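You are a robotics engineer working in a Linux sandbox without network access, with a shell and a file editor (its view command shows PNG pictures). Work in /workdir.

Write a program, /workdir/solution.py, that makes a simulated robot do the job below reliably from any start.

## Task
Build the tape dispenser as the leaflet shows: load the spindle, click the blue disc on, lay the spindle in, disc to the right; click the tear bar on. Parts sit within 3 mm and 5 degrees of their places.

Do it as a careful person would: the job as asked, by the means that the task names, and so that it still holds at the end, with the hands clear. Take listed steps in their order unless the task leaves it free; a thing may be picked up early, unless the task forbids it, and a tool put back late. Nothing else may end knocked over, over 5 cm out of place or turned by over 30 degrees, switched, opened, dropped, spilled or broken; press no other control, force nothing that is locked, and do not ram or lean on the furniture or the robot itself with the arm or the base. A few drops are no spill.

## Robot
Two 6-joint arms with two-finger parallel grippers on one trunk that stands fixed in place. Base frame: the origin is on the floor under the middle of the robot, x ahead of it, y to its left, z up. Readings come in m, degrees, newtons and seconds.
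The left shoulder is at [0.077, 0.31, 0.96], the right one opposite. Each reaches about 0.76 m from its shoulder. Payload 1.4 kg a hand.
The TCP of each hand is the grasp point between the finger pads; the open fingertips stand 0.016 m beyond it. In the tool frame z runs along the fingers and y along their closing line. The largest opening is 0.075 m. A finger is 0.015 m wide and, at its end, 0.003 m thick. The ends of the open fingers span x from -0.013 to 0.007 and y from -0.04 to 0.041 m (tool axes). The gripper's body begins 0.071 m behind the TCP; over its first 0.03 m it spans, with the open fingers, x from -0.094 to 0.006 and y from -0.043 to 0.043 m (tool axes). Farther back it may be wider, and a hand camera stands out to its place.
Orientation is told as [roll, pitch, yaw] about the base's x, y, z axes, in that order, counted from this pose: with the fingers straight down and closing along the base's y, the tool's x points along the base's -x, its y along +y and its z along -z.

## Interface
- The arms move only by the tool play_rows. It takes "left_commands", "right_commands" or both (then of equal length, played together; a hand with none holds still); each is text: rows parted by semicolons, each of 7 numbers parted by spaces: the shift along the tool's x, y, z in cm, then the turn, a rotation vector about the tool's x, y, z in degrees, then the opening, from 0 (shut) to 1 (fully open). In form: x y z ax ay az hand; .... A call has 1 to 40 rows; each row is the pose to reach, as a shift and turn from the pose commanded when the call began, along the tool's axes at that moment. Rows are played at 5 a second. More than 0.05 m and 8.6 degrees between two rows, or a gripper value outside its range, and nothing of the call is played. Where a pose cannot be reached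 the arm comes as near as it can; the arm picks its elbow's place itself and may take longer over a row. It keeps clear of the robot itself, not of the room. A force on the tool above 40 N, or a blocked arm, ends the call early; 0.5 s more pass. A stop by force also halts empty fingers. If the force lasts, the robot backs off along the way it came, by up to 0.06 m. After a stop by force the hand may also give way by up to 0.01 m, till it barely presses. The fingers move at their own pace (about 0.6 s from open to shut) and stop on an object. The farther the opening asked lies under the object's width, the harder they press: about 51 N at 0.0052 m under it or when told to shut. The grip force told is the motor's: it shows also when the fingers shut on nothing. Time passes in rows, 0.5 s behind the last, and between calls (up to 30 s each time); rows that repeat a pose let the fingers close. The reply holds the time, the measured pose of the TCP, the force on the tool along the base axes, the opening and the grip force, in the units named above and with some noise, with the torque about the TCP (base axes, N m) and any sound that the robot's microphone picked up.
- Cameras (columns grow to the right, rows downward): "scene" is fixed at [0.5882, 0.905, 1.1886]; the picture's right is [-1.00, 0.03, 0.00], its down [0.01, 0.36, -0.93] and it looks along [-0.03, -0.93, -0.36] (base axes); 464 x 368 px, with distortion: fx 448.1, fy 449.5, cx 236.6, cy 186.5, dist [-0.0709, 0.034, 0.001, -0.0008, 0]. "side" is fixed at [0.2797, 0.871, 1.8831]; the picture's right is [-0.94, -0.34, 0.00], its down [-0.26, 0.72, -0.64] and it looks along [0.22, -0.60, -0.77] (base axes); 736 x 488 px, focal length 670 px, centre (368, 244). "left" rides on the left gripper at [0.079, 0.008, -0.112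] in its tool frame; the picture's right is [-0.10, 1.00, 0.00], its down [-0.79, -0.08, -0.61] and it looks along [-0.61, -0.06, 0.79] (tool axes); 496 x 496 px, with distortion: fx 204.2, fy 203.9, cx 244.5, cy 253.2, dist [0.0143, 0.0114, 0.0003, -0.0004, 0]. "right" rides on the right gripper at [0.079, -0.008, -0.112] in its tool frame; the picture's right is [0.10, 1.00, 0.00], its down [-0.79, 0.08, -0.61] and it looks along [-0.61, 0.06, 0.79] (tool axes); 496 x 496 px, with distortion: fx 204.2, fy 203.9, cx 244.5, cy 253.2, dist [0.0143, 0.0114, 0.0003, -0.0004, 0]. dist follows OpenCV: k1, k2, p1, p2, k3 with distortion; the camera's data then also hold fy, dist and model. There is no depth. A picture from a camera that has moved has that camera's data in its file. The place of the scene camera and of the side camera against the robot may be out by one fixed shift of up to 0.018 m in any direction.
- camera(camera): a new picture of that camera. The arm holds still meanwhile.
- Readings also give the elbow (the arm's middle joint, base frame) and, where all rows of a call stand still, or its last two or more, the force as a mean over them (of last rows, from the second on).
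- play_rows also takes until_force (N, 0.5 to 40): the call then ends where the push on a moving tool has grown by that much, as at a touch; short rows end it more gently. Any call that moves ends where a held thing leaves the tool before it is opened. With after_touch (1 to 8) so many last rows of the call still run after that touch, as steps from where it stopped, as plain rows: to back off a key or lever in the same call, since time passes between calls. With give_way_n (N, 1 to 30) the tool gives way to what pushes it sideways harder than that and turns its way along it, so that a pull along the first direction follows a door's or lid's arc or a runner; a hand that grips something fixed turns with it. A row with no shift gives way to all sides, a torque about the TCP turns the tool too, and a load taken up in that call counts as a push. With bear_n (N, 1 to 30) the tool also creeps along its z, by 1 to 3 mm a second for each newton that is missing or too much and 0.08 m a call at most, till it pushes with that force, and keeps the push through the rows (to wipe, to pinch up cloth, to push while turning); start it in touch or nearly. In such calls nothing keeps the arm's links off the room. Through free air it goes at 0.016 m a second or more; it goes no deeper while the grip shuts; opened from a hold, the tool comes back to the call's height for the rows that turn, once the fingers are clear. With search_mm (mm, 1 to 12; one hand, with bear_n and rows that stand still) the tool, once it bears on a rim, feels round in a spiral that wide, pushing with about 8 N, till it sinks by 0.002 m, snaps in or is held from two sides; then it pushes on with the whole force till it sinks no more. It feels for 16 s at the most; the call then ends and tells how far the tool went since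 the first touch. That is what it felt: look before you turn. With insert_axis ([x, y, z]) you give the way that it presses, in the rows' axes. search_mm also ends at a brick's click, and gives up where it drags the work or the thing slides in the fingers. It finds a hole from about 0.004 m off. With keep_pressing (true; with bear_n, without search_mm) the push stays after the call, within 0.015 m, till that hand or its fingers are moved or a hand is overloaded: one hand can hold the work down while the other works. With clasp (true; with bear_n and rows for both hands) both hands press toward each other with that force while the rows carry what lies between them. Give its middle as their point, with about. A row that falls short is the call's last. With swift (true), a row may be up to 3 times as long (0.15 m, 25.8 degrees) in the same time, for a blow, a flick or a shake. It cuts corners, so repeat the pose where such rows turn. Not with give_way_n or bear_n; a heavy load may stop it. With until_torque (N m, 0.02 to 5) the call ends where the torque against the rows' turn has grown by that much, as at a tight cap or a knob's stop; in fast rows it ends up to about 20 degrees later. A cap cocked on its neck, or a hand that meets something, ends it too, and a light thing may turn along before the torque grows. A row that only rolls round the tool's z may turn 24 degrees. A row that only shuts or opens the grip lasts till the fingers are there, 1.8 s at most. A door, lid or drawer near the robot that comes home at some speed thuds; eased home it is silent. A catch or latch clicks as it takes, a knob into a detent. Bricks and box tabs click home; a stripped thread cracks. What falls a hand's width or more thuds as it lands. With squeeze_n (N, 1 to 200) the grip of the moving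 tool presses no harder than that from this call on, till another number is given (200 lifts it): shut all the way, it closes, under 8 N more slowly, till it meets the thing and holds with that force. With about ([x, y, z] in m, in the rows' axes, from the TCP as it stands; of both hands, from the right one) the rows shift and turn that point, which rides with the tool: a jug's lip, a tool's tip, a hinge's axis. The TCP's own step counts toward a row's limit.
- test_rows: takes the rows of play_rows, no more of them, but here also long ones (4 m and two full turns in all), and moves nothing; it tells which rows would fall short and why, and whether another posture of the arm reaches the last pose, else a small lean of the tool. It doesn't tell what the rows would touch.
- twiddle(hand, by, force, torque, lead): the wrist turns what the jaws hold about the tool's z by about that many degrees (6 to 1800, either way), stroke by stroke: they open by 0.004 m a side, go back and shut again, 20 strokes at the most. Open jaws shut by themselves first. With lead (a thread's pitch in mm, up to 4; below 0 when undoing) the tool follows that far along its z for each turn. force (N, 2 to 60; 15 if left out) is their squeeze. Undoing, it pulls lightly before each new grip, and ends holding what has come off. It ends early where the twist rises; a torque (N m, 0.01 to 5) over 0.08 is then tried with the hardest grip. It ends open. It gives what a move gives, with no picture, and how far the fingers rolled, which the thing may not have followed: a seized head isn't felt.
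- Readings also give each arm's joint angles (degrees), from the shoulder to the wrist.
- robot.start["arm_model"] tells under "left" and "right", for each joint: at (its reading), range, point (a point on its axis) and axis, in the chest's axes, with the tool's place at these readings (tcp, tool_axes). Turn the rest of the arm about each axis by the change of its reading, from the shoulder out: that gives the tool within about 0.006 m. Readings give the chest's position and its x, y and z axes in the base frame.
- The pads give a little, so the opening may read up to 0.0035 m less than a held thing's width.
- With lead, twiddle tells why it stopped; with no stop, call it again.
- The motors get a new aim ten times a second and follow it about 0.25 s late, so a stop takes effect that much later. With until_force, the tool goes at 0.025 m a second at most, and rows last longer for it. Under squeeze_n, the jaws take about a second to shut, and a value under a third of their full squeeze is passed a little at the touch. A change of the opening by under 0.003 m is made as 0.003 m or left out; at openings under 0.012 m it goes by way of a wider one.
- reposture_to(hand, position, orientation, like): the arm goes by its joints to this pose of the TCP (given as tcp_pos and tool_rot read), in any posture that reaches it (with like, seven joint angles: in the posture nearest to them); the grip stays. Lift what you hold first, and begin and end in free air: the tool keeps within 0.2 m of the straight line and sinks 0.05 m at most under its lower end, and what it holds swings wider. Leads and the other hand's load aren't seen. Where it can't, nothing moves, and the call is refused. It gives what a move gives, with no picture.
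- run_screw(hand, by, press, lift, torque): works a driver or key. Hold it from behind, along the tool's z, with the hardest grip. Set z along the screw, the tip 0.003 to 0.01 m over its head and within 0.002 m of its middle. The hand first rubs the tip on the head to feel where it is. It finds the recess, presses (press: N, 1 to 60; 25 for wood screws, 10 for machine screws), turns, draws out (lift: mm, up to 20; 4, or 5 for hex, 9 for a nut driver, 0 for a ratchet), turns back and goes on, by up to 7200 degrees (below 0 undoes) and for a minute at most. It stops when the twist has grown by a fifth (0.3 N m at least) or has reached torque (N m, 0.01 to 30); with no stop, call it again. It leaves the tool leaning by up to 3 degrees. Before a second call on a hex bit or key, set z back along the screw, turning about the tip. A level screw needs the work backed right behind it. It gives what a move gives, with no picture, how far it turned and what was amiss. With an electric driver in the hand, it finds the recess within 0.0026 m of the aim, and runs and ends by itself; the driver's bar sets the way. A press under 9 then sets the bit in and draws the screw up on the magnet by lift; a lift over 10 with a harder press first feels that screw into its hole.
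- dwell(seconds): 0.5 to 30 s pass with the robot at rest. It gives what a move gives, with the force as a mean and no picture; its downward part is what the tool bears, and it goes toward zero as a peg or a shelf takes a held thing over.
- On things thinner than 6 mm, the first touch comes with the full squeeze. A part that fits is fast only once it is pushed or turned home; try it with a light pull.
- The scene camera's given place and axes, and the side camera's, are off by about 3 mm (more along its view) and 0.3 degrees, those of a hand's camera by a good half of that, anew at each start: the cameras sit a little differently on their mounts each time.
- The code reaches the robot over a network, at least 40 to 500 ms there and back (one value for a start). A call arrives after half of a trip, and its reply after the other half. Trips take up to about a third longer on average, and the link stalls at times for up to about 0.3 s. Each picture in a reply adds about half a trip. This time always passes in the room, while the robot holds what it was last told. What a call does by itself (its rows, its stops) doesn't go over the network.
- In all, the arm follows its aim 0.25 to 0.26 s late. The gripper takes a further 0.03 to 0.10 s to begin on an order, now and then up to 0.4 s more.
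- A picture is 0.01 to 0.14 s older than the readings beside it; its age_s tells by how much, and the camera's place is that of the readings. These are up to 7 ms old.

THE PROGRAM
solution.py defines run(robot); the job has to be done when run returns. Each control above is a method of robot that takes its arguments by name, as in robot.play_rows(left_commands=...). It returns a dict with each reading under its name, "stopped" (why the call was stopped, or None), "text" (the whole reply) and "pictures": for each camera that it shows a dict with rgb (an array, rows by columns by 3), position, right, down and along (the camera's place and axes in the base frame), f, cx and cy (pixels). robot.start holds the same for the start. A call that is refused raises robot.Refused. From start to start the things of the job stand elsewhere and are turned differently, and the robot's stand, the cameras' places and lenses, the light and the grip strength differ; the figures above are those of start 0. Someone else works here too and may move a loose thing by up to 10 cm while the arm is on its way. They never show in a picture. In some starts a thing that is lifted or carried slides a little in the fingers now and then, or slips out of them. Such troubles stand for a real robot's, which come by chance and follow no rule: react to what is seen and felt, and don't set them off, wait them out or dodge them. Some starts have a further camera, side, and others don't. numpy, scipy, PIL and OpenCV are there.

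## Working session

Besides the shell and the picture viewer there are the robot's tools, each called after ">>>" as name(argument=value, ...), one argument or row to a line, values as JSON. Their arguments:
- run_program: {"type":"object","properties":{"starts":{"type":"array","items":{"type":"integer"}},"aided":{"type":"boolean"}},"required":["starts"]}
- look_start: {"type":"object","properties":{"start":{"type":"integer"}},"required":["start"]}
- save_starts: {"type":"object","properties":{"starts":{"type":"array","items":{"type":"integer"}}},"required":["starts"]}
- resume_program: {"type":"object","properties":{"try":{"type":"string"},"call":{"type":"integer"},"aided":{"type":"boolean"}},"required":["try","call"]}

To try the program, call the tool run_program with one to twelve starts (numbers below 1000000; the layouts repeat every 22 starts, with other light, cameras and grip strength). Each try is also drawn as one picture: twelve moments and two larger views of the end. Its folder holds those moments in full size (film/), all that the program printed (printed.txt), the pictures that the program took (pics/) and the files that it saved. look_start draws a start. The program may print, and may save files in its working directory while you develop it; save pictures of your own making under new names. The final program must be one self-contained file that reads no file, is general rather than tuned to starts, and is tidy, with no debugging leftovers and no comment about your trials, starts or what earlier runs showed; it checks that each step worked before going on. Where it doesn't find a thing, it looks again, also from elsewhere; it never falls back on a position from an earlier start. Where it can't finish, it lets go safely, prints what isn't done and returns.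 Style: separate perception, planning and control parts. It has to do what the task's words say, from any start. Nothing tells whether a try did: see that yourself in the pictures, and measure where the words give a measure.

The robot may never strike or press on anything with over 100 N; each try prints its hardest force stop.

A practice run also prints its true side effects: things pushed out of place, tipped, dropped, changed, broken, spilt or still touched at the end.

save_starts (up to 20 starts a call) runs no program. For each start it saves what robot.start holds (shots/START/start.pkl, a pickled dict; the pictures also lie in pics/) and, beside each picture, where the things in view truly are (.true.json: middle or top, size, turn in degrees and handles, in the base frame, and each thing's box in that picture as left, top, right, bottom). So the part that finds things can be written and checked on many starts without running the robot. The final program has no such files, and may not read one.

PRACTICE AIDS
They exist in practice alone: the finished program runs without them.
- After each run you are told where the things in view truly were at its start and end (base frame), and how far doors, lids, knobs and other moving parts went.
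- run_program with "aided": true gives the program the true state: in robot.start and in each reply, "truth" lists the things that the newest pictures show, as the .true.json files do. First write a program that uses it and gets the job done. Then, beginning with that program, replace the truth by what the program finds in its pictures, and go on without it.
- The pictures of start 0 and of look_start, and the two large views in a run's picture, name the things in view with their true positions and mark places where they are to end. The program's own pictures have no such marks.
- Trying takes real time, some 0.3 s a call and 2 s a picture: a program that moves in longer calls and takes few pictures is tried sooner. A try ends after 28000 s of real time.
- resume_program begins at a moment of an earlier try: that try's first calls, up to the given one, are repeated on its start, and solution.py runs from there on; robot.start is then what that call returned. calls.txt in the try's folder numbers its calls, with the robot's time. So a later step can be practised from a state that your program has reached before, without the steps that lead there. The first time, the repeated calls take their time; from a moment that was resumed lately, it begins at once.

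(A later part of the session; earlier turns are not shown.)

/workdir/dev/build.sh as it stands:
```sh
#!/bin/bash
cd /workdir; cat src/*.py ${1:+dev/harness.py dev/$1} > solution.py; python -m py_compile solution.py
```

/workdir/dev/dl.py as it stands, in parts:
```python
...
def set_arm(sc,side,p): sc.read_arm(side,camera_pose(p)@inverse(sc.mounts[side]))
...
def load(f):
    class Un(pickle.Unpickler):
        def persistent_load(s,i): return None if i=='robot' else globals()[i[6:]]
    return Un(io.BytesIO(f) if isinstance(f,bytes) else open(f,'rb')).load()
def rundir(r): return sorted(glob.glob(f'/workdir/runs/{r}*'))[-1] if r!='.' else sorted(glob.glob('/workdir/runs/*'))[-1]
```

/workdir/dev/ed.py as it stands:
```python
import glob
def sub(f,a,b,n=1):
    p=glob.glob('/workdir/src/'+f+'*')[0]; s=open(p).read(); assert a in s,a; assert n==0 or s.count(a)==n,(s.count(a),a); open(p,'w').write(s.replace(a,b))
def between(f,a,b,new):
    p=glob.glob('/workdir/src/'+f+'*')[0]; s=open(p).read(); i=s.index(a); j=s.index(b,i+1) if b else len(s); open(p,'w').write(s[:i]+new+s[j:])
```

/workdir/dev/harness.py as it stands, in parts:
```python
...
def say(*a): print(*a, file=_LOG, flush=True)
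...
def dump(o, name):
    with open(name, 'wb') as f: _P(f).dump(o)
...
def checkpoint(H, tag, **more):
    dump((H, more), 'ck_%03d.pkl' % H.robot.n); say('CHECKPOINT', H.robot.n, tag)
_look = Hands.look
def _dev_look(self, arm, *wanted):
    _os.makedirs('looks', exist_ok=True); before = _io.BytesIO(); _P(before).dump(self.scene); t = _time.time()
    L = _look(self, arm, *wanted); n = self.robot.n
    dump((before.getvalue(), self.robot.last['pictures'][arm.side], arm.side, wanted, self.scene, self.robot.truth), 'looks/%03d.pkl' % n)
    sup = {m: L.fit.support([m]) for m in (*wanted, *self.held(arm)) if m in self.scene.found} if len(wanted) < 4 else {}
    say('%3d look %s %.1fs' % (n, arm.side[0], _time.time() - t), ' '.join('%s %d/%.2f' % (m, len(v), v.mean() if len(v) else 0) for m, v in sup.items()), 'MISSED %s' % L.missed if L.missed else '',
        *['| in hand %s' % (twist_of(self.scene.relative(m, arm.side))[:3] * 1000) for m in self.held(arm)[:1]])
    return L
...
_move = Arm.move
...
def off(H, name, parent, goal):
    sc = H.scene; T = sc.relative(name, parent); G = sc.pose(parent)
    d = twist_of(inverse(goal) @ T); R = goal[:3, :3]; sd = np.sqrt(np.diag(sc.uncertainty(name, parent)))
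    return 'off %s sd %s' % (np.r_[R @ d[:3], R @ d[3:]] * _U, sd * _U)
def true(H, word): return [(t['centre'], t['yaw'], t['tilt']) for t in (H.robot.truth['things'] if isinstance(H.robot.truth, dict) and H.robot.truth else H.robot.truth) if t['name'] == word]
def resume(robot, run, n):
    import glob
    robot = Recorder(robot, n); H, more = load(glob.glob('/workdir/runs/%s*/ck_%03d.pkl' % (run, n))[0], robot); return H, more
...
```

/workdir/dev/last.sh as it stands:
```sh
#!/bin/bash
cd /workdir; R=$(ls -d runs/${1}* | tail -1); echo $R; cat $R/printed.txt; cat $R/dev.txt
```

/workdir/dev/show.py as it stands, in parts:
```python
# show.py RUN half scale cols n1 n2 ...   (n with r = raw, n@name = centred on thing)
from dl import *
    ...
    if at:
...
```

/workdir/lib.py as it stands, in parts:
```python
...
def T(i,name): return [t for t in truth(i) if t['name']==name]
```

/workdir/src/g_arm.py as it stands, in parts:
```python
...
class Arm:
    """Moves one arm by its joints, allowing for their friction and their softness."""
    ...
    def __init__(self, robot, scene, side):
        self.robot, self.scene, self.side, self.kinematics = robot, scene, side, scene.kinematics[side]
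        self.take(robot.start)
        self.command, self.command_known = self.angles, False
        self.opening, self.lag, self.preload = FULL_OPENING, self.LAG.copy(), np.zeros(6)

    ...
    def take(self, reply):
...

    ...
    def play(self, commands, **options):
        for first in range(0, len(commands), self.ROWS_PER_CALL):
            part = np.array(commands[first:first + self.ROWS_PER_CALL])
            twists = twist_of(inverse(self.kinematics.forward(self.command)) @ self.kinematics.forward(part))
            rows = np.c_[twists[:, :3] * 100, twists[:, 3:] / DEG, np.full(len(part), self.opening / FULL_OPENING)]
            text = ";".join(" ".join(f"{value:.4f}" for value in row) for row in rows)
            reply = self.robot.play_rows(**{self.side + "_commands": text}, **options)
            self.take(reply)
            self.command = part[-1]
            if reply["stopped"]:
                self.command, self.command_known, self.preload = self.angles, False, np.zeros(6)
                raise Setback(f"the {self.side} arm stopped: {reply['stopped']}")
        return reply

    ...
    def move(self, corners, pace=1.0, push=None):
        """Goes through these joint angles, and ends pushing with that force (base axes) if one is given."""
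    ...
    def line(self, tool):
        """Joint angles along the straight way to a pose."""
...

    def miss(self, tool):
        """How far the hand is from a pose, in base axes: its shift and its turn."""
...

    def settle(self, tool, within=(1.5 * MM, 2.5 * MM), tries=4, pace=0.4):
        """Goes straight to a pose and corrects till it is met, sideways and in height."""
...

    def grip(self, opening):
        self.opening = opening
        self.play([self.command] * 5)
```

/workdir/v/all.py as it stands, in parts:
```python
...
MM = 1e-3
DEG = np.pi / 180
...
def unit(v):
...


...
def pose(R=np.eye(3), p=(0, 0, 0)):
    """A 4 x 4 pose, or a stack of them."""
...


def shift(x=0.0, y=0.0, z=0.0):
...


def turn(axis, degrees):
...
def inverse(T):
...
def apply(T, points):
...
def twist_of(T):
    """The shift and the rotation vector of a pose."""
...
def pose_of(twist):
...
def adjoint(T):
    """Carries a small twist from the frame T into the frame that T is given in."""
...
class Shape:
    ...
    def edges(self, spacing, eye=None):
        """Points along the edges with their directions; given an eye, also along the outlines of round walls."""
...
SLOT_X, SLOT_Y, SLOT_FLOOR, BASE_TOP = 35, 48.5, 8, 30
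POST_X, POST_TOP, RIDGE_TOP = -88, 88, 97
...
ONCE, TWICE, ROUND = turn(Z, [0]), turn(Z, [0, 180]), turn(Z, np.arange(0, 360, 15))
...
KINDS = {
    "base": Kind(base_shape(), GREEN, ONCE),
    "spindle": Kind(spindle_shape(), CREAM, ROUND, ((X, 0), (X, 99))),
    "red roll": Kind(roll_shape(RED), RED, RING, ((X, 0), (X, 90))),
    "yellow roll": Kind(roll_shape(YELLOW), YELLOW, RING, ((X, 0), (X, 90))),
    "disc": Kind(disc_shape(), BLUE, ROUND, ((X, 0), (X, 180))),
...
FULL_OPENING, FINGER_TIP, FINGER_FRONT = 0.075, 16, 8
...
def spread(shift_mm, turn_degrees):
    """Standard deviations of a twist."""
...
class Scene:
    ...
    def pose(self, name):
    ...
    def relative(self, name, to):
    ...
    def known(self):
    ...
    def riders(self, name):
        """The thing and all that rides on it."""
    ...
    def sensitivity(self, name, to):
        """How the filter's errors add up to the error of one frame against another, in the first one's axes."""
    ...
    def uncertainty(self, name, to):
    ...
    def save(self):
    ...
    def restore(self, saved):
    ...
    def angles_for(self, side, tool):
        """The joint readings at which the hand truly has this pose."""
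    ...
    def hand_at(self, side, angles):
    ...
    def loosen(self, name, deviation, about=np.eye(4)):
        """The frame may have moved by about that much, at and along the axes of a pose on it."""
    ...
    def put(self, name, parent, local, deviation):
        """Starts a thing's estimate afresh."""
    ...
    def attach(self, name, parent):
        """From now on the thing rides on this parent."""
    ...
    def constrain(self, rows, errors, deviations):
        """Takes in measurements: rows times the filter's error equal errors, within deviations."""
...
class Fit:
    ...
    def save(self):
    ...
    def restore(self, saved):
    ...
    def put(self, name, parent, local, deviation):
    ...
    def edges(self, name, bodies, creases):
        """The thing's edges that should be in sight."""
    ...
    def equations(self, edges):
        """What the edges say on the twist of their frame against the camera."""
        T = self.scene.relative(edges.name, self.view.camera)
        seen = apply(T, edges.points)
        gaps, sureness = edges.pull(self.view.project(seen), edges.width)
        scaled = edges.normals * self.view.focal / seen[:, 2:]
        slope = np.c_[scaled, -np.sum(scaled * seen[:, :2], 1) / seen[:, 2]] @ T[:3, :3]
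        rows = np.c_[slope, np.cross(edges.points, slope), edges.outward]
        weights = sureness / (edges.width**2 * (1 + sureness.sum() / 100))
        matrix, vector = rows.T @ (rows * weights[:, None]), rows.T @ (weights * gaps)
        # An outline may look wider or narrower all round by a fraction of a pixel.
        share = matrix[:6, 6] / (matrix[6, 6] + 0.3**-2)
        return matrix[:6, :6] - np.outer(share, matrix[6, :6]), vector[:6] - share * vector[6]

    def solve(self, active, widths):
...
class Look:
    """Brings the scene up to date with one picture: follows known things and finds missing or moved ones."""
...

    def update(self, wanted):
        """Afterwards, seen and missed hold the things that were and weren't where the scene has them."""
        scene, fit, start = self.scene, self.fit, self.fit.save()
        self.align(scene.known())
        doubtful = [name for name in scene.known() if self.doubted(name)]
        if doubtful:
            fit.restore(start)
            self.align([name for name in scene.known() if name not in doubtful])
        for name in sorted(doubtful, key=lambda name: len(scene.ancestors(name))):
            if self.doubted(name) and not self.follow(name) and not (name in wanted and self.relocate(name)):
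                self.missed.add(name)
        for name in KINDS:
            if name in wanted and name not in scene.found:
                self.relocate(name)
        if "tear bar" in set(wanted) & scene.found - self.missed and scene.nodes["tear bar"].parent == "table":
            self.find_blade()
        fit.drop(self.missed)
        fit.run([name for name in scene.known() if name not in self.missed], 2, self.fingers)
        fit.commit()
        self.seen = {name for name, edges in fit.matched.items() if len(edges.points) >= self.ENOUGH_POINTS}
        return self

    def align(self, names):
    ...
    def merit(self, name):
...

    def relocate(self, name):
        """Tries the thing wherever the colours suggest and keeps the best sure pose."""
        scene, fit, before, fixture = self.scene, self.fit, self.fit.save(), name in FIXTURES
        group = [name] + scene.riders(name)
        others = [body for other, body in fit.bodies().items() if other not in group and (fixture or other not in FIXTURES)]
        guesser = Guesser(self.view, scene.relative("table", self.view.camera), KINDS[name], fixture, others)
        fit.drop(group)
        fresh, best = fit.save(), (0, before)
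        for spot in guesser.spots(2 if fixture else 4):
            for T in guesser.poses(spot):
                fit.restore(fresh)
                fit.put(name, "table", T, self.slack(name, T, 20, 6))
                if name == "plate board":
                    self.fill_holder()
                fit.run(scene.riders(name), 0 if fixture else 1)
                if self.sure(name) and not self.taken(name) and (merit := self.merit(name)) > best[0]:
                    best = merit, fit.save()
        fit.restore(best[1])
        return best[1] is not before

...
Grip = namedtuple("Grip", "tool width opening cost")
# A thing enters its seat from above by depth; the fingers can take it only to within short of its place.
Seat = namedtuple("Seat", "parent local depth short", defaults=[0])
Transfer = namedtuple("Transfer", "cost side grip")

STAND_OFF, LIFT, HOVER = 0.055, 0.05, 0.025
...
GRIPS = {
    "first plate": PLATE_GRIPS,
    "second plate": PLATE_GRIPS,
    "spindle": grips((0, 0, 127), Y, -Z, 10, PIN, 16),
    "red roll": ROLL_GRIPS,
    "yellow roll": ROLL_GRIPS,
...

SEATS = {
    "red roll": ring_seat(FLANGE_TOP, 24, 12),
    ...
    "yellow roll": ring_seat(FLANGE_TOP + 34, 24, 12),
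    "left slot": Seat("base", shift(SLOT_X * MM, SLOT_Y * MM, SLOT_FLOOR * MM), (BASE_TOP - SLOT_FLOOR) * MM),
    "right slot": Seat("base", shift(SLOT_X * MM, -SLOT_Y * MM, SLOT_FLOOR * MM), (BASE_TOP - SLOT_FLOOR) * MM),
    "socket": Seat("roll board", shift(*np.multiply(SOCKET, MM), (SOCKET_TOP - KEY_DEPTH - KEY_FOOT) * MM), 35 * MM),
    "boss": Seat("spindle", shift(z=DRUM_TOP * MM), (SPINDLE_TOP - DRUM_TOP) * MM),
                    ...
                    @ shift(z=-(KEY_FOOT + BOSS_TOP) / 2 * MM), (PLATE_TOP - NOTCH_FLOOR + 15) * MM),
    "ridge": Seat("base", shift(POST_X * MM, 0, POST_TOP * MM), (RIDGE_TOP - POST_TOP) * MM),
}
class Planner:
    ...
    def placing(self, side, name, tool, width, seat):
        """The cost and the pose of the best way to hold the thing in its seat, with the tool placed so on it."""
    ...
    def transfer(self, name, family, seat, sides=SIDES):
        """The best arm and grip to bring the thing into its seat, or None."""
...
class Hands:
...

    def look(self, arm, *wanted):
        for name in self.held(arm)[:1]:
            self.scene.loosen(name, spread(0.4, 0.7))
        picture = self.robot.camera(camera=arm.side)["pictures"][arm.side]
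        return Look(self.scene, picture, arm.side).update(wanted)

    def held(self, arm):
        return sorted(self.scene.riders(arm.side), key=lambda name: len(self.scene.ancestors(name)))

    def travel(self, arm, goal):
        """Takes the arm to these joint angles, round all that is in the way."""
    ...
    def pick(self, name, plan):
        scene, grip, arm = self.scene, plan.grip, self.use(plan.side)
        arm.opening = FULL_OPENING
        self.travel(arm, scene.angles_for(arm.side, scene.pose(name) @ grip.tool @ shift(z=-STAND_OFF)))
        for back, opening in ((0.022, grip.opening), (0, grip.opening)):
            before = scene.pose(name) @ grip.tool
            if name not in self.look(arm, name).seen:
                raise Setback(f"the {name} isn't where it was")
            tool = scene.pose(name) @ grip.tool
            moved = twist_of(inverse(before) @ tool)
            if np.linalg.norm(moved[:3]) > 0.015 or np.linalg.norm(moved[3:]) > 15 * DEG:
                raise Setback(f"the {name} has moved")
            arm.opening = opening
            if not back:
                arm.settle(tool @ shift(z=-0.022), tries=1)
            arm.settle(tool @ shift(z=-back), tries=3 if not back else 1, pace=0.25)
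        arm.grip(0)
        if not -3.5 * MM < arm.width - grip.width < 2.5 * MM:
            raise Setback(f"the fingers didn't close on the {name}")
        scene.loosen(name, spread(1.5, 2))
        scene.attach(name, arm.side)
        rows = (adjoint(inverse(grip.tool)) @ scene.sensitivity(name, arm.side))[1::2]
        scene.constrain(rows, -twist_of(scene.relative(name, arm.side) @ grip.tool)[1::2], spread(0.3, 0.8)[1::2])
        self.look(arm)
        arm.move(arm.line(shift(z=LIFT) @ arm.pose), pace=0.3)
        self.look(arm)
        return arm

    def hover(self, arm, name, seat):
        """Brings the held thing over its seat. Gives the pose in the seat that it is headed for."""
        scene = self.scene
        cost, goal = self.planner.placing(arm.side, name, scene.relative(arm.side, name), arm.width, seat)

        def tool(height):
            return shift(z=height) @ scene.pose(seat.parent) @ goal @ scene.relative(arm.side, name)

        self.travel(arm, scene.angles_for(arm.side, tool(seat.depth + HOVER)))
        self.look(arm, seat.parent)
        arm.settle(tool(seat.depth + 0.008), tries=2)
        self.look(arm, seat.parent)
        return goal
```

```bash
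cd /workdir; dev/last.sh; ls runs/016*/looks
```

```text
runs/016_start3
inspect 111 0 0.1 0.8960297364816859
 31 look l 1.3s  
inspect 150 -10 0.11 0.16637423461321005
031.pkl
```

```bash
cd /workdir/dev; export OMP_NUM_THREADS=1 OPENBLAS_NUM_THREADS=1; python show.py 016 110 2.5 2 31r@first,0,0,30 31@first,0,0,30
```

```text
(no output)
```

View /workdir/v/a.png

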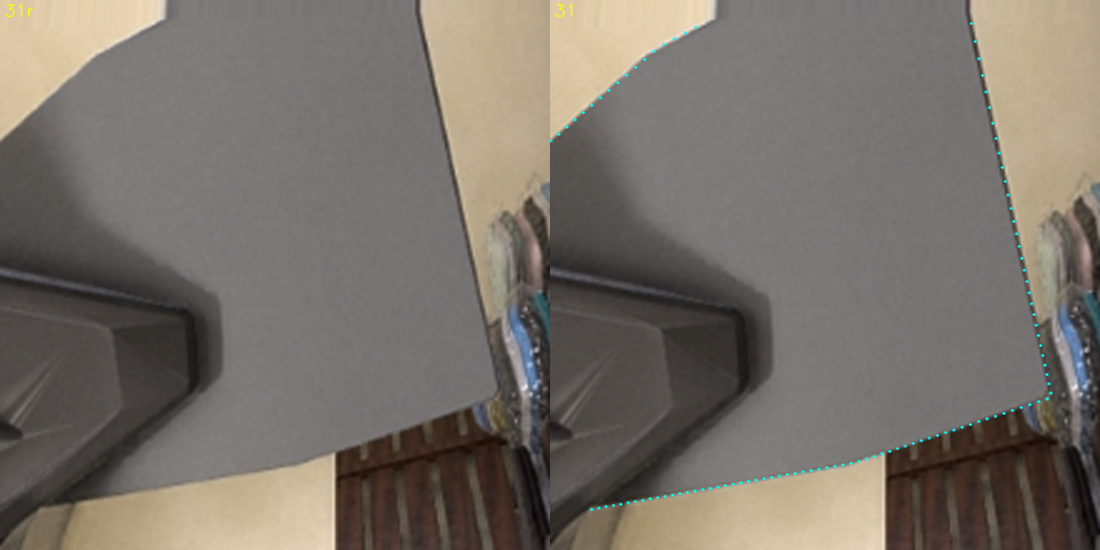

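```bash
cd /workdir/dev; export OMP_NUM_THREADS=1 OPENBLAS_NUM_THREADS=1; python - <<'E'
from ed import *
sub('d_','rows = np.c_[slope, np.cross(edges.points, slope), edges.outward]','rows = np.c_[slope, np.cross(edges.points, slope), edges.outward, edges.outward * np.linalg.norm(slope, axis=1)]')
sub('d_','''        # An outline may look wider or narrower all round by a fraction of a pixel.
        share = matrix[:6, 6] / (matrix[6, 6] + 0.3**-2)
        return matrix[:6, :6] - np.outer(share, matrix[6, :6]), vector[:6] - share * vector[6]
''','''        # An outline may look wider or narrower all round by a fraction of a pixel, and be so by a fraction of a mm.
        share = matrix[:6, 6:] @ np.linalg.inv(matrix[6:, 6:] + np.diag([0.3**-2, (0.2 * MM) ** -2]))
        return matrix[:6, :6] - share @ matrix[6:, :6], vector[:6] - share @ vector[6:]
''')
sub('h_','self.scene.loosen(name, spread(0.4, 0.7))','self.scene.loosen(name, spread((0.3, 0.1, 0.3), (0.3, 1, 0.3)), self.scene.relative(arm.side, name))')
sub('h_','scene.loosen(name, spread(1.5, 2))','scene.loosen(name, spread((0.6, 1.5, 0.6), (2, 1.2, 2)), scene.relative(arm.side, name))')
E
cat > t10.py <<'E'
from dl import *
R=rundir('010'); name='first plate'; side='right'
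sc=load(load(f'{R}/looks/014.pkl')[0])
for n in (14,16,20,22,24,26,31,36,41,46):
    before,p,side,wanted,_,tr=load(f'{R}/looks/{n:03d}.pkl'); b=load(before); sc.opening=b.opening; set_arm(sc,side,p)
    if n==20:
        sc.loosen(name, spread((0.6, 1.5, 0.6), (2, 1.2, 2)), sc.relative(side, name)); sc.attach(name,side); tool=sc.relative(side,name)
        tool=min((s@g.tool for g in GRIPS[name] for s in TWICE),key=lambda T:np.linalg.norm(twist_of(inverse(T)@tool)*[10,10,10,1,1,1]))
        rows = (adjoint(inverse(tool)) @ sc.sensitivity(name, side))[1::2]
        sc.constrain(rows, -twist_of(sc.relative(name, side) @ tool)[1::2], spread(0.3, 0.8)[1::2])
    if n>=20: sc.loosen(name, spread((0.3, 0.1, 0.3), (0.3, 1, 0.3)), sc.relative(side, name))
    L=Look(sc,p,side).update(wanted)
    th=tr['things'] if isinstance(tr,dict) else tr
    t=[t for t in th if t['name']=='side plate'][0]; T=sc.pose(name)
    print(n,t['centre'],t['yaw'],t['tilt'],'| est',apply(T,np.array([0,0,.0465]))*1000,T[:2,2]/DEG, 'sd',np.sqrt(np.diag(sc.uncertainty(name,side)))*U,twist_of(sc.relative(name,side))[:3]*1000)
E
python t10.py
```

```text
14 [0.435, -0.142, 0.804] -90.0 0 | est [ 434.7  -139.28  803.56] [0.33 0.14] sd [0.6  0.37 0.65 0.21 0.32 0.36] [ 36.97  -6.86 114.13]
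16 [0.435, -0.142, 0.804] -90.0 0 | est [ 434.69 -139.92  803.67] [0.33 0.16] sd [0.56 0.29 0.62 0.17 0.3  0.29] [29.09 -3.17 76.71]
20 [0.435, -0.142, 0.805] -90.0 0 | est [ 435.18 -139.65  803.91] [ 0.23 -0.22] sd [1.85 0.38 0.82 0.36 1.55 0.48] [27.78  0.48 54.68]
22 [0.433, -0.143, 0.85] -90.0 1 | est [ 433.45 -140.83  850.08] [-0.22  0.19] sd [0.87 0.33 0.83 0.25 0.81 0.52] [26.68  0.32 54.96]
24 [0.443, 0.082, 0.85] -69.0 3 | est [444.03  82.25 849.76] [1.9  1.19] sd [0.91 0.35 0.86 0.25 0.86 0.56] [26.63  0.03 54.94]
26 [0.443, 0.084, 0.832] -69.0 4 | est [441.97  84.77 832.04] [2.64 1.01] sd [0.93 0.36 0.88 0.25 0.88 0.6 ] [26.78  0.28 54.85]
31 [0.442, 0.085, 0.825] -69.0 4 | est [440.84  85.58 824.56] [2.53 1.06] sd [0.92 0.38 0.9  0.24 0.86 0.63] [26.35  0.29 54.81]
36 [0.441, 0.084, 0.825] -69.0 4 | est [439.04  85.03 824.53] [3.27 1.46] sd [1.   0.39 0.9  0.25 0.86 0.65] [26.75  0.33 54.52]
41 [0.442, 0.084, 0.828] -70.0 4 | est [439.84  84.62 827.6 ] [3.26 1.67] sd [0.92 0.4  0.92 0.25 0.79 0.68] [27.08  0.41 54.41]
46 [0.443, 0.085, 0.826] -70.0 4 | est [440.54  86.42 826.12] [3.49 1.6 ] sd [0.93 0.41 0.94 0.24 0.79 0.7 ] [27.19  0.32 54.28]
```

```bash
cd /workdir/dev; export OMP_NUM_THREADS=1 OPENBLAS_NUM_THREADS=1; python - <<'E'
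from ed import *
sub('f_','''# A thing enters its seat from above by depth; the fingers can take it only to within short of its place.
Seat = namedtuple("Seat", "parent local depth short", defaults=[0])''','''# A thing enters its seat from above by depth; the fingers can take it only to within short of its place.
# A long, narrow fit is entered by one end first: end leads from its middle to that end.
Seat = namedtuple("Seat", "parent local depth short end", defaults=[0, None])''')
between('f_','    "left slot": Seat(','    "socket": Seat(','''    "left slot": slot_seat(SLOT_Y),
    "right slot": slot_seat(-SLOT_Y),
''')
sub('f_','''SEATS = {''','''def slot_seat(y):
    return Seat("base", shift(SLOT_X * MM, y * MM, SLOT_FLOOR * MM), (BASE_TOP - SLOT_FLOOR) * MM, end=28 * MM * X)


SEATS = {''')
sub('f_','(RIDGE_TOP - POST_TOP) * MM),','(RIDGE_TOP - POST_TOP) * MM, end=29 * MM * Y),')
sub('e_','''    def update(self, wanted):
        """Afterwards, seen and missed hold the things that were and weren't where the scene has them."""
        scene, fit, start = self.scene, self.fit, self.fit.save()
''','''    def update(self, wanted, options=None):
        """Afterwards, seen and missed hold the things that were and weren't where the scene has them.

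        options: a thing that has just been let go, the poses on its parent that it may have, and their deviation.
        """
        scene, fit = self.scene, self.fit
        if options:
            self.align([name for name in scene.known() if name not in scene.riders(options[0])])
            self.choose(*options)
        start = fit.save()
''')
sub('e_','''    def relocate(self, name):''','''    def choose(self, name, poses, deviation):
        scene, fit, rated = self.scene, self.fit, []
        before = fit.save()
        for T in poses:
            fit.restore(before)
            fit.put(name, scene.nodes[name].parent, T, deviation)
            fit.run(scene.riders(name))
            rated.append((self.merit(name), fit.save()))
        fit.restore(max(rated, key=lambda item: item[0])[1])

    def relocate(self, name):''')
sub('g_','''            self.take(reply)
            self.command = part[-1]
''','''            self.take(reply)
            self.command = part[-1]
            self.clicks += "click" in reply["text"]
''')
sub('g_','''self.opening, self.lag, self.preload = FULL_OPENING, self.LAG.copy(), np.zeros(6)''','''self.opening, self.lag, self.preload, self.clicks = FULL_OPENING, self.LAG.copy(), np.zeros(6), 0''')
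sub('g_','''    def grip(self, opening):''','''    def relax(self):
        self.move([self.angles], push=np.zeros(3))

    def grip(self, opening):''')
open('/workdir/src/g_arm.py','a').write('''

class Fitting:
    """Works a held thing into its seat by feel. Offsets count from the seated place, along the parent's axes."""

    STEP, CLOSE, RUB_FORCE, LEAN = 6 * MM, 1.5 * MM, 5, 10

    def __init__(self, arm, name, seat, goal):
        self.arm, self.scene, self.name, self.seat, self.goal = arm, arm.scene, name, seat, goal
        # The point of the thing that leads, how far it is kept aside, and how the thing leans about it.
        self.point, self.aside, self.lean = goal[:3, 3], np.zeros(3), pose()

    def tool(self, offset):
        local = pose(p=self.point + self.aside + offset) @ self.lean @ pose(p=-self.point) @ self.goal
        return self.scene.pose(self.seat.parent) @ local @ self.scene.relative(self.arm.side, self.name)

    def offset(self):
        return apply(self.scene.relative(self.name, self.seat.parent) @ inverse(self.goal), self.point) - self.point

    def height(self):
        return self.offset()[2]

    def go(self, height, force=0, pace=0.1):
        self.arm.move(self.arm.line(self.tool(height * Z)), pace, push=-force * Z)

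    def rub(self, sway, force=RUB_FORCE):
        """Circles with a light push, out to these half axes (mm) and back."""
        phase = np.linspace(0, 1, 37)
        circle = np.c_[np.cos(6 * np.pi * phase), np.sin(6 * np.pi * phase)] * sway * MM
        offsets = np.c_[circle * np.minimum(1, 2.5 * np.sin(np.pi * phase))[:, None], np.full(37, self.height() - MM)]
        self.go(offsets[0, 2], force)
        self.arm.move(self.scene.angles_for(self.arm.side, self.tool(offsets)), max(sway) / 60, push=-force * Z)

    def sink(self, bottom, sways=()):
        """Lowers the thing step by step. Where it is held up, each of the sways is tried in turn."""
        sways = list(sways)
        while (before := self.height()) > bottom + self.CLOSE:
            self.go(max(bottom - self.CLOSE, before - self.STEP))
            while self.height() > max(before - self.CLOSE, bottom + self.CLOSE):
                if not sways:
                    return False
                self.rub(sways.pop(0))
        return True

    def dip(self, inset):
        """Leans the thing so that the end nearer the camera leads, that far inside the seat's end."""
        end = self.seat.end * np.sign(self.seat.end @ (self.scene.relative(self.arm.side + " camera", self.seat.parent)[:3, 3] - self.point))
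        self.point, self.aside, self.lean = self.goal[:3, 3] + end, -inset * unit(end), turn(np.cross(Z, unit(end)), self.LEAN)

    def straighten(self):
        """With the leading end in, slides it against the seat's end and rights the thing there."""
        height, lean = self.seat.depth - 5 * MM, twist_of(self.lean)
        self.aside = -0.8 * self.aside
        for share in (1, 0.5, 0):
            self.lean = pose_of(share * lean)
            self.go(height - (1 - share) * 2 * MM, pace=0.15)
        self.point, self.aside = self.goal[:3, 3], self.aside / 4
''')
between('h_','    def look(self, arm','    def held(','''    def look(self, arm, *wanted, options=None):
        for name in self.held(arm)[:1]:
            self.scene.loosen(name, spread((0.3, 0.1, 0.3), (0.3, 1, 0.3)), self.scene.relative(arm.side, name))
        picture = self.robot.camera(camera=arm.side)["pictures"][arm.side]
        return Look(self.scene, picture, arm.side).update(wanted, options)

''')
between('h_','    def hover(self',None,'''    def hover(self, arm, name, seat):
        """Brings the held thing over its seat."""
        cost, goal = self.planner.placing(arm.side, name, self.scene.relative(arm.side, name), arm.width, seat)
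        fitting = Fitting(arm, name, seat, goal)
        self.travel(arm, self.scene.angles_for(arm.side, fitting.tool((seat.depth + HOVER) * Z)))
        self.look(arm, seat.parent)
        return fitting

    def aim(self, fitting):
        """Brings the held thing just above its seat and looks at both."""
        arm, depth = fitting.arm, fitting.seat.depth
        arm.settle(fitting.tool((depth + 0.008) * Z), tries=1)
        self.look(arm, fitting.seat.parent)
        arm.settle(fitting.tool((depth + 0.004) * Z), within=(MM, 2.5 * MM), tries=3)

    def release(self, fitting):
        """Lets go, backs away and looks how far down the thing has gone."""
        scene, arm, name, seat = self.scene, fitting.arm, fitting.name, fitting.seat
        arm.relax()
        heights = np.arange(0, max(fitting.height(), 0) + 4 * MM, 6 * MM)
        scene.attach(name, seat.parent)
        arm.grip(min(arm.width + 0.012, FULL_OPENING))
        arm.move(arm.line(arm.pose @ shift(z=-STAND_OFF)), pace=0.3)
        self.look(arm, name, options=(name, shift(z=heights) @ fitting.goal, spread((0.7, 0.7, 3), (2, 2, 1))))
''')
s=open('harness.py').read()
s=s.replace("def _dev_look(self, arm, *wanted):","def _dev_look(self, arm, *wanted, **kw):").replace("L = _look(self, arm, *wanted);","L = _look(self, arm, *wanted, **kw);")
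s+='''
_go = Fitting.go; _rub = Fitting.rub
def _fit_say(f, tag):
    d = twist_of(f.scene.relative(f.name, f.seat.parent) @ inverse(f.goal)); say('%3d   %s' % (f.arm.robot.n, tag), 'off', f.offset() * 1000, 'rot', d[3:] / DEG, 'F', f.arm.force)
def _dev_go(f, height, force=0, *a, **k):
    Arm.move = _move
    try: _go(f, height, force, *a, **k)
    finally: Arm.move = _dev_move; _fit_say(f, 'go %.1f/%d' % (height * 1000, force))
def _dev_rub(f, sway, *a, **k):
    try: _rub(f, sway, *a, **k)
    finally: _fit_say(f, 'rub %s' % (sway,))
Fitting.go = _dev_go; Fitting.rub = _dev_rub
_QUIET = [True]
def _dev_move(self, corners, *a, **k):
    try: return _move(self, corners, *a, **k)
    finally:
        if not _QUIET[0]: say('%3d move %s' % (self.robot.n, self.side[0]), 'at', self.pose[:3, 3] * 1000, 'miss', self.miss(self.scene.hand_at(self.side, corners[-1])) * _U, 'F', self.force, 'w %.1f' % (self.width * 1000))
Arm.move = _dev_move
'''
open('harness.py','w').write(s)
E
cat > e5.py <<'E'
def run(robot):
    H, m = resume(robot, '010', 11); sc = H.scene
    for a in H.arms.values(): a.clicks = 0
    try:
        name, seat = 'first plate', SEATS['left slot']
        arm = H.pick(name, H.planner.transfer(name, GRIPS[name], seat)); checkpoint(H, 'picked', side=arm.side)
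        for dy in (0, 2, -2, 3.5, -3.5):
            f = H.hover(arm, name, seat); f.dip(5 * MM); f.aside[1] = dy * MM; H.aim(f); _fit_say(f, 'AIMED %s' % dy)
            ok = f.sink(seat.depth - 6 * MM, [(0, 5), (0, 9), (0, 13)])
            if ok: f.aside[1] = 0; f.straighten(); ok = f.sink(0, [(4, 3), (7, 5)])
            say('OK' if ok else 'FAILED')
            if dy != -3.5: arm.relax(); arm.move(arm.line(shift(z=0.04) @ arm.pose), pace=0.3)
        H.release(f); say(off(H, name, 'base', f.goal), true(H, 'side plate'))
        checkpoint(H, 'plate in')
    except Exception: _tb.print_exc()
E
./build.sh e5.py
```

```text
(no output)
```

>>> resume_program(
  try="010_start3",
  call=11,
  aided=true,
)

```text
start 3: the program ran to its end; ended at 309 s after 114 calls; force stops 0; side effects: none; picture: runs/017_start3/film.png
truly, at the start (base frame, m): dispenser base middle [0.426, 0.026, 0.798], turned -69.0 degrees; side plate middle [0.435, -0.142, 0.804], turned -90.0 degrees; side plate middle [0.435, -0.198, 0.804], turned -90.0 degrees; tape spindle middle [0.34, 0.2, 0.827], turned -90.0 degrees; red tape roll middle [0.333, 0.392, 0.772], turned 26.0 degrees; yellow tape roll middle [0.465, 0.32, 0.778], turned -90.0 degrees; spacer ring middle [0.465, 0.2, 0.771], turned -90.0 degrees; blue end disc middle [0.345, -0.17, 0.773], turned -90.0 degrees; tear bar middle [0.259, -0.242, 0.765], turned -107.0 degrees; side plate board middle [0.365, -0.17, 0.762], turned -90.0 degrees; tape roll board middle [0.4, 0.26, 0.772], turned -90.0 degrees; tape dispenser leaflet middle [0.721, 0.177, 0.883], turned -84.0 degrees
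truly, at the end (base frame, m): dispenser base middle [0.426, 0.026, 0.798], turned -69.0 degrees; side plate middle [0.421, 0.13, 0.775], turned 111.0 degrees; side plate middle [0.435, -0.198, 0.804], turned -90.0 degrees; tape spindle middle [0.34, 0.2, 0.827], turned -90.0 degrees; red tape roll middle [0.333, 0.392, 0.772], turned 26.0 degrees; yellow tape roll middle [0.465, 0.32, 0.778], turned -90.0 degrees; spacer ring middle [0.465, 0.2, 0.771], turned -90.0 degrees; blue end disc middle [0.345, -0.17, 0.773], turned -90.0 degrees; tear bar middle [0.259, -0.242, 0.765], turned -107.0 degrees; tape roll board middle [0.4, 0.26, 0.772], turned -90.0 degrees; side plate board middle [0.365, -0.17, 0.762], turned -90.0 degrees; tape dispenser leaflet middle [0.721, 0.177, 0.883], turned -84.0 degrees
```

```bash
cd /workdir; dev/last.sh | grep -v " look " | sed 's/  */ /g'
```

```text
runs/017_start3
CHECKPOINT 22 picked
 27 AIMED 0 off [ 5.8 0.2 26.7] rot [ 0.1 -10.1 -0.2] F [-2.2 -3.2 -0.2]
 28 go 20.7/0 off [ 4.5 -0. 21.3] rot [ 0. -10.2 0.2] F [-0.4 0.1 1.4]
 29 go 15.3/0 off [ 4.8 -0.2 15.8] rot [ -0. -10.2 0.1] F [-2.5 -3. 1.2]
 30 go 17.0/0 off [ 2.4 0.6 18.2] rot [ 0.3 -11.2 -0.1] F [ 5. 4.5 -1.6]
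 31 go 16.0/0 off [ 1.2 0.1 19.1] rot [ 0.3 -6.3 -0.1] F [-4.2 -5.1 1.6]
 32 go 15.0/0 off [ 1.6 -0.4 16.8] rot [-0. -1.5 -0.2] F [-4. -5.6 -0. ]
 33 go 11.5/0 off [ 1.8 -1. 13.5] rot [-0.1 -0.9 -0.2] F [-3.7 -4.8 0.4]
 34 go 7.5/0 off [ 1.2 0.3 10.2] rot [-0.1 -0.8 -0. ] F [0.8 0.6 1.4]
 35 go 4.2/0 off [ 1.6 -0.3 6.6] rot [-0.1 -0.8 -0.1] F [-1.8 -2.5 0.8]
 36 go 0.6/0 off [ 1.9 -0.7 3.8] rot [-0.1 -0.8 -0.2] F [-4.4 -4.9 2.3]
 37 go -1.5/0 off [ 1.6 -0.4 3.3] rot [ 0. -0.8 -0.2] F [1.4 1.3 7.6]
 38 go 2.3/5 off [ 0.9 -0.9 3. ] rot [ 0. -0.7 -0.2] F [1.3 1.7 7.9]
 40 rub (4, 3) off [ 1.4 -0.9 3.5] rot [-0.1 -0.6 -0. ] F [3. 3.5 7.3]
 41 go 2.5/5 off [0.8 0.1 3.2] rot [ 0. -0.5 0.1] F [1.3 1.7 8.4]
 43 rub (7, 5) off [ 1.3 -1.1 4. ] rot [-0.1 -0.6 -0.2] F [2.3 2.9 6. ]
FAILED
 50 AIMED 2 off [ 5.1 1.4 25.6] rot [ 0. -10. 0.1] F [-3.5 -5. 0.5]
 51 go 19.6/0 off [ 4. 1.7 20. ] rot [-0.2 -9.8 -0. ] F [-3. -4.2 0.1]
 52 go 14.5/0 off [ 5.5 1.4 18.8] rot [ -0.1 -10. 0.1] F [-0.4 1.1 11. ]
 53 go 17.8/5 off [ 4.7 1.8 18.1] rot [ 0. -10.1 0.2] F [-1.9 -2.3 10.3]
 55 rub (0, 5) off [ 4.4 2.5 18.1] rot [ 0. -10. 0.3] F [-3. -4.1 6.6]
 56 go 14.5/0 off [ 6.8 2. 18.8] rot [ -0.2 -10.4 -0. ] F [-4.1 -4.4 6.8]
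 57 go 17.8/5 off [ 6.4 1.5 18.5] rot [ 0.1 -10.3 -0.1] F [2.4 2.6 8.9]
 59 rub (0, 9) off [ 5.5 2.7 18.3] rot [ 0.1 -10.3 0. ] F [-2.5 -4. 6.3]
 60 go 17.3/5 off [ 5.6 2.4 18.2] rot [ 0.1 -10.1 -0.1] F [-2. -2.8 7.1]
 62 rub (0, 13) off [ 5.4 2.5 18.4] rot [ 0.1 -10.3 -0.1] F [1.2 1.8 8.4]
FAILED
 69 AIMED -2 off [ 4.9 -2.4 25.3] rot [ 0.1 -9.9 0. ] F [-0.6 -1.1 0.9]
 70 go 19.3/0 off [ 4.4 -1.8 20.2] rot [ 0.1 -10.1 0. ] F [-0.1 -1. 1.9]
 71 go 14.5/0 off [ 5.8 -2.4 15.4] rot [ 0.1 -10.4 -0.3] F [-0.2 0.5 4.9]
 72 go 17.0/0 off [ 2.2 0.5 19.8] rot [ -0. -11.3 -0.4] F [ 3.9 3.5 -2.7]
 73 go 16.0/0 off [ 0.8 2. 19.2] rot [ 0.1 -6. -0.2] F [-4.1 -5.3 2. ]
 74 go 15.0/0 off [ 2.3 3. 20.6] rot [ 0.7 -1.5 -0.2] F [-3.2 -2. 4.8]
 75 go 15.3/0 off [ 2.6 2.5 21.2] rot [ 0.5 -1.1 0.1] F [-1.6 -0.3 7.1]
 76 go 20.2/5 off [ 2.2 2.8 21.5] rot [ 0.4 -0.6 0.1] F [-2.6 -2. 5.4]
 78 rub (4, 3) off [ 1.5 4.3 22.4] rot [ 0.5 -0.8 0. ] F [3.7 4.3 5.8]
 79 go 21.4/5 off [ 1.7 2.7 21.7] rot [ 0.3 -0.5 -0.1] F [-3.4 -3.7 2.8]
 81 rub (7, 5) off [-5. 0.3 20.1] rot [-0.2 0.7 0.2] F [0.8 0.6 1.1]
FAILED
 88 AIMED 3.5 off [ 4.8 2.6 26.7] rot [ -0. -10. 0.1] F [-4. -5.2 0.1]
 89 go 20.7/0 off [ 3.7 3. 20.5] rot [-0.2 -9.7 -0. ] F [-3. -3.6 0.5]
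 90 go 14.5/0 off [ 4.4 3.3 18.5] rot [-0.1 -9.9 0. ] F [-0. 0.5 10.2]
 91 go 14.5/0 off [ 4.9 3.1 18.4] rot [ -0.1 -10. -0.1] F [-0.9 -0.9 9.5]
 92 go 17.4/5 off [ 4.6 2.8 17.6] rot [-0.1 -9.8 0.1] F [-2.8 -2.7 9.6]
 94 rub (0, 5) off [ 5.2 1.6 17.8] rot [-0.3 -9.9 0.1] F [-0.8 -0.7 8.2]
 95 go 16.8/5 off [ 5.3 2.4 17.5] rot [ -0.1 -10.2 0.1] F [-1.8 -1.9 11.2]
 97 rub (0, 9) off [ 4.8 3.9 17.7] rot [ 0.2 -9.8 0.3] F [-3.2 -4.5 7.1]
 98 go 16.7/5 off [ 5.3 3.5 17.6] rot [ -0.2 -10. 0.2] F [ 0.5 1.1 11.2]
100 rub (0, 13) off [ 5.3 3.9 17.7] rot [ -0.1 -10.2 0.2] F [-3.4 -4.4 7.3]
FAILED
109 AIMED -3.5 off [ 3.3 -4.4 24.8] rot [-0. -9.9 0. ] F [ 4.4 4.7 -1.3]
110 go 18.8/0 off [ 4.5 -5.2 19.6] rot [-0.1 -9.9 -0.2] F [-0.9 -1.1 1.4]
111 go 14.5/0 off [ 4.6 -4.3 18.5] rot [-0.2 -9.9 -0.1] F [-3.6 -4.1 7.9]
112 go 17.5/5 off [ 3.9 -3.6 18. ] rot [ -0. -10. 0.] F [ 0.2 0.4 10.9]
114 rub (0, 5) off [ 4.7 -5. 18.1] rot [-0.3 -9.9 -0. ] F [1.8 2.3 9.6]
115 go 14.5/0 off [ 6.2 -3.1 18.7] rot [ -0.1 -10.3 -0. ] F [-0.9 -1. 8.5]
116 go 17.7/5 off [ 5.7 -3.4 18.1] rot [ 0. -10.2 -0. ] F [-1.7 -2.1 7.3]
118 rub (0, 9) off [ 5.2 -2.9 17.9] rot [ 0.3 -10. -0.1] F [-2.8 -4.2 6.9]
119 go 16.9/5 off [ 5.2 -3. 17.9] rot [ 0. -9.9 -0. ] F [-0.8 -1.8 6.8]
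121 rub (0, 13) off [ 5.3 -2.9 17.8] rot [ 0.2 -10.2 -0.1] F [-2.9 -3.9 6.4]
FAILED
off [ 7.3 8.2 26. 8.4 -138.3 -106.2] sd [1.5 1.4 0.5 0.6 0.6 0.5] [([0.421, 0.13, 0.775], 111.0, 105), ([0.435, -0.198, 0.804], -90.0, 0)]
CHECKPOINT 125 plate in
```

```bash
cd /workdir/dev; cat >> harness.py <<'E'
_PEEK = [False]; _WORD = {'first plate': 'side plate', 'second plate': 'side plate', 'spindle': 'tape spindle', 'red roll': 'red tape roll', 'yellow roll': 'yellow tape roll', 'spacer': 'spacer ring', 'disc': 'blue end disc', 'tear bar': 'tear bar'}
_fit_say0 = _fit_say
def _fit_say(f, tag):
    _fit_say0(f, tag)
    if _PEEK[0]:
        sc = f.scene; saved = sc.save(); H = _PEEK[0]; low = apply(sc.pose(f.name), KINDS[f.name].outline)[:, 2].min(); mid = apply(sc.pose(f.name), KINDS[f.name].shape.middle)
        p = H.robot.camera(camera=f.arm.side)['pictures'][f.arm.side]; tr = H.robot.truth; tr = tr['things'] if isinstance(tr, dict) and tr else tr
        t = min((t for t in tr if t['name'] == _WORD[f.name]), key=lambda t: np.linalg.norm(t['centre'] - mid), default=None)
        sc.loosen(f.arm.side, spread(2, 1)); Look(sc, p, f.arm.side).update(())
        _os.makedirs('looks', exist_ok=True); dump((None, p, f.arm.side, (), sc, tr), 'looks/%03d.pkl' % H.robot.n)
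        d = twist_of(sc.relative(f.name, f.seat.parent) @ inverse(f.goal))
        say('        seen', f.offset() * 1000, d[3:] / DEG, 'true-est', t and (t['centre'] - mid) * 1000, t and 'low %.0f est %.1f tilt %s' % (t['foot_top_z'][0] * 1000, low * 1000, t['tilt'])); sc.restore(saved)
E
cat > e5.py <<'E'
def run(robot):
    H, m = resume(robot, '017', 22); sc = H.scene; arm = H.arms[m['side']]; _PEEK[0] = H
    try:
        name, seat = 'first plate', SEATS['left slot']
        f = H.hover(arm, name, seat); f.dip(5 * MM); f.aside[1] = 3 * MM; H.aim(f); _fit_say(f, 'AIMED')
        for h in (21, 18, 15, 12): f.go(h * MM)
        for y in (0, -4, -8, -12, -16):
            f.aside[1] = y * MM; f.go(16 * MM, 3)
        arm.relax(); arm.move(arm.line(shift(z=0.03) @ arm.pose), pace=0.3)
        f = H.hover(arm, name, seat); f.dip(5 * MM); H.aim(f)
        f.go(20 * MM); f.go(15 * MM); f.straighten(); f.go(8 * MM); f.go(2 * MM); f.go(0, 5); f.go(0, 12); f.go(0, 20)
    except Exception: _tb.print_exc()
E
./build.sh e5.py
```

```text
(no output)
```

>>> resume_program(
  try="017_start3",
  call=22,
  aided=true,
)

```text
start 3: the program ran to its end; ended at 134 s after 52 calls; force stops 0; side effects: td side0 is still touched; picture: runs/018_start3/film.png
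truly, at the start (base frame, m): dispenser base middle [0.426, 0.026, 0.798], turned -69.0 degrees; side plate middle [0.435, -0.142, 0.804], turned -90.0 degrees; side plate middle [0.435, -0.198, 0.804], turned -90.0 degrees; tape spindle middle [0.34, 0.2, 0.827], turned -90.0 degrees; red tape roll middle [0.333, 0.392, 0.772], turned 26.0 degrees; yellow tape roll middle [0.465, 0.32, 0.778], turned -90.0 degrees; spacer ring middle [0.465, 0.2, 0.771], turned -90.0 degrees; blue end disc middle [0.345, -0.17, 0.773], turned -90.0 degrees; tear bar middle [0.259, -0.242, 0.765], turned -107.0 degrees; side plate board middle [0.365, -0.17, 0.762], turned -90.0 degrees; tape roll board middle [0.4, 0.26, 0.772], turned -90.0 degrees; tape dispenser leaflet middle [0.721, 0.177, 0.883], turned -84.0 degrees
truly, at the end (base frame, m): dispenser base middle [0.426, 0.026, 0.798], turned -69.0 degrees; side plate middle [0.442, 0.085, 0.81], turned -69.0 degrees; side plate middle [0.435, -0.198, 0.804], turned -90.0 degrees; tape spindle middle [0.34, 0.2, 0.827], turned -90.0 degrees; red tape roll middle [0.333, 0.392, 0.772], turned 26.0 degrees; yellow tape roll middle [0.465, 0.32, 0.778], turned -90.0 degrees; spacer ring middle [0.465, 0.2, 0.771], turned -90.0 degrees; blue end disc middle [0.345, -0.17, 0.773], turned -90.0 degrees; tear bar middle [0.259, -0.242, 0.765], turned -107.0 degrees; tape roll board middle [0.4, 0.26, 0.772], turned -90.0 degrees; side plate board middle [0.365, -0.17, 0.762], turned -90.0 degrees; tape dispenser leaflet middle [0.721, 0.177, 0.883], turned -84.0 degrees
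```

```bash
cd /workdir; dev/last.sh | grep -v " look " | sed 's/  */ /g'
```

```text
runs/018_start3
 28 AIMED off [ 5.5 2.9 25.9] rot [ 0.1 -9.9 0. ] F [ 2.3 3.4 -0.2]
 seen [ 4.3 4.5 26.5] [ 0.1 -10. 0.3] true-est [-4. 1.2 1. ] low 785 est 782.4 tilt 7
 30 go 21.0/0 off [ 3.4 3.5 21.3] rot [-0.1 -9.8 0.1] F [ 0.3 -0.6 2. ]
 seen [ 3.2 3.9 23.1] [ 0. -9.8 0.2] true-est [-2.8 0.2 2.6] low 781 est 777.8 tilt 7
 32 go 18.0/0 off [ 3.3 2.3 19.6] rot [-0.1 -9.7 0.1] F [-3. -3.9 4.1]
 seen [ 2.8 3.7 21.6] [-0. -9.8 0.3] true-est [-3.2 1.3 2.3] low 780 est 776.2 tilt 7
 34 go 15.0/0 off [ 4. 2. 19.1] rot [ -0.3 -10.1 -0.1] F [-1. 0.2 10.8]
 seen [ 3.3 3.8 21.6] [ -0.2 -10.3 0.2] true-est [-3.6 1.4 2.7] low 780 est 775.6 tilt 7
 36 go 12.0/0 off [ 5.9 2.4 17.8] rot [ -0.1 -10.3 -0.2] F [-1.4 -0.7 13.6]
 seen [ 5.2 4.6 21.6] [ -0.1 -10.4 0.3] true-est [-4.1 1.6 4.9] low 780 est 774.3 tilt 7
 38 go 16.0/3 off [ 6.5 1.7 18.6] rot [ 0.2 -10.6 0.3] F [-0.1 2.9 9.4]
 seen [ 5.8 4.8 21.5] [ 0.2 -10.7 0.7] true-est [-3.8 2.2 4. ] low 780 est 775.1 tilt 8
 40 go 16.0/3 off [ 6.8 1.1 18.8] rot [ 0.8 -10.6 0.3] F [0.8 3.7 7.9]
 seen [ 5.9 4.6 21.6] [ 1. -10.6 0.8] true-est [-4.4 3.2 3.8] low 780 est 775.4 tilt 8
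 42 go 16.0/3 off [ 7.3 -0.6 19.2] rot [ 1.4 -10.8 0.2] F [1.3 5.2 5.3]
 seen [ 6.3 3.3 21.5] [ 1.7 -10.8 0.7] true-est [-4.6 3.2 3.3] low 780 est 775.7 tilt 8
 44 go 16.0/3 off [ 7.4 -1.9 18.5] rot [ 2.2 -10.6 0.2] F [-0.1 5. 8.5]
 seen [ 6.7 2.7 21.3] [ 2.6 -10.8 0.6] true-est [-4.5 3.9 3.2] low 780 est 775.0 tilt 8
 46 go 16.0/3 off [ 4.5 -4.6 17.1] rot [ 2.3 -10. 0.3] F [-4.7 -0.8 -0.8]
 seen [ 3.8 -0.4 18.8] [ 2.7 -10.4 0.7] true-est [-4.2 3.3 2.8] low 777 est 773.6 tilt 7
 55 go 20.0/0 off [ 4.9 -1.1 19.9] rot [-0.1 -9.9 -0. ] F [-1. -1.6 1.2]
 seen [ 3.9 -0.3 21.5] [-0.2 -9.5 0.2] true-est [-2.6 -0.1 1.9] low 780 est 776.5 tilt 7
 57 go 15.0/0 off [ 4.4 -0. 15. ] rot [ 0. -10. 0.] F [-0.2 -0.6 1.8]
 seen [ 4.4 0.1 16.7] [ -0. -10.1 0.1] true-est [-1.8 0.2 2.7] low 775 est 771.7 tilt 7
 59 go 17.0/0 off [ 2.6 0.8 17.7] rot [ 0.1 -11.3 -0.2] F [ 5.7 5.1 -1.9]
 seen [ 2.4 0. 17.6] [ -0.1 -11.4 -0.1] true-est [-1.9 -1.3 0.7] low 776 est 774.3 tilt 8
 61 go 16.0/0 off [ 2.1 -0. 17.8] rot [ 0.3 -6.2 0. ] F [-3.3 -4.7 -0.1]
 seen [ 2.2 0.5 19.4] [-0. -6.6 0.2] true-est [-2.8 0.1 2.3] low 778 est 774.5 tilt 3
 63 go 15.0/0 off [ 1.4 0.3 16. ] rot [-0. -1.1 -0.1] F [-4.2 -5.7 -0.8]
 seen [ 1.5 0.5 17.6] [-0.3 -1. 0.3] true-est [-2. 0.3 2.3] low 774 est 772.6 tilt 2
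 65 go 8.0/0 off [ 1.7 -0.1 9.4] rot [-0.3 -0.4 -0.1] F [-3.4 -5. 0. ]
 seen [ 1.7 0.3 10.7] [-0.6 -0.4 -0.1] true-est [-2.8 0.2 1.5] low 767 est 765.8 tilt 3
 67 go 2.0/0 off [ 2. -0.1 4.4] rot [-0.1 -0.7 -0.1] F [2.6 3.3 6.7]
 seen [2. 0.4 5.8] [-0.4 -0.9 -0. ] true-est [-3. 0.3 2.5] low 762 est 760.7 tilt 3
 69 go 0.0/5 off [ 0.5 -0.3 2. ] rot [-0.2 -0.3 -0.2] F [-1.4 -1.8 13.1]
 seen [2.1 0.3 5.8] [-0.4 -0.9 -0. ] true-est [-1.8 0.8 4.9] low 762 est 758.5 tilt 3
 71 go 0.0/12 off [ 0.2 -1.8 0.3] rot [-0.2 -0.2 -0.1] F [-2.2 -0.4 19.6]
 seen [2. 0.3 5.7] [-0.4 -1. 0. ] true-est [-2.2 2.3 6.6] low 762 est 756.8 tilt 2
 73 go 0.0/20 off [-5.2 -2.3 -3. ] rot [-0.5 0.8 0.1] F [-1.7 -0.9 22.7]
 seen [2. 0.3 5.8] [-0.5 -0.9 0. ] true-est [2.1 4.1 9.9] low 762 est 753.2 tilt 3
```

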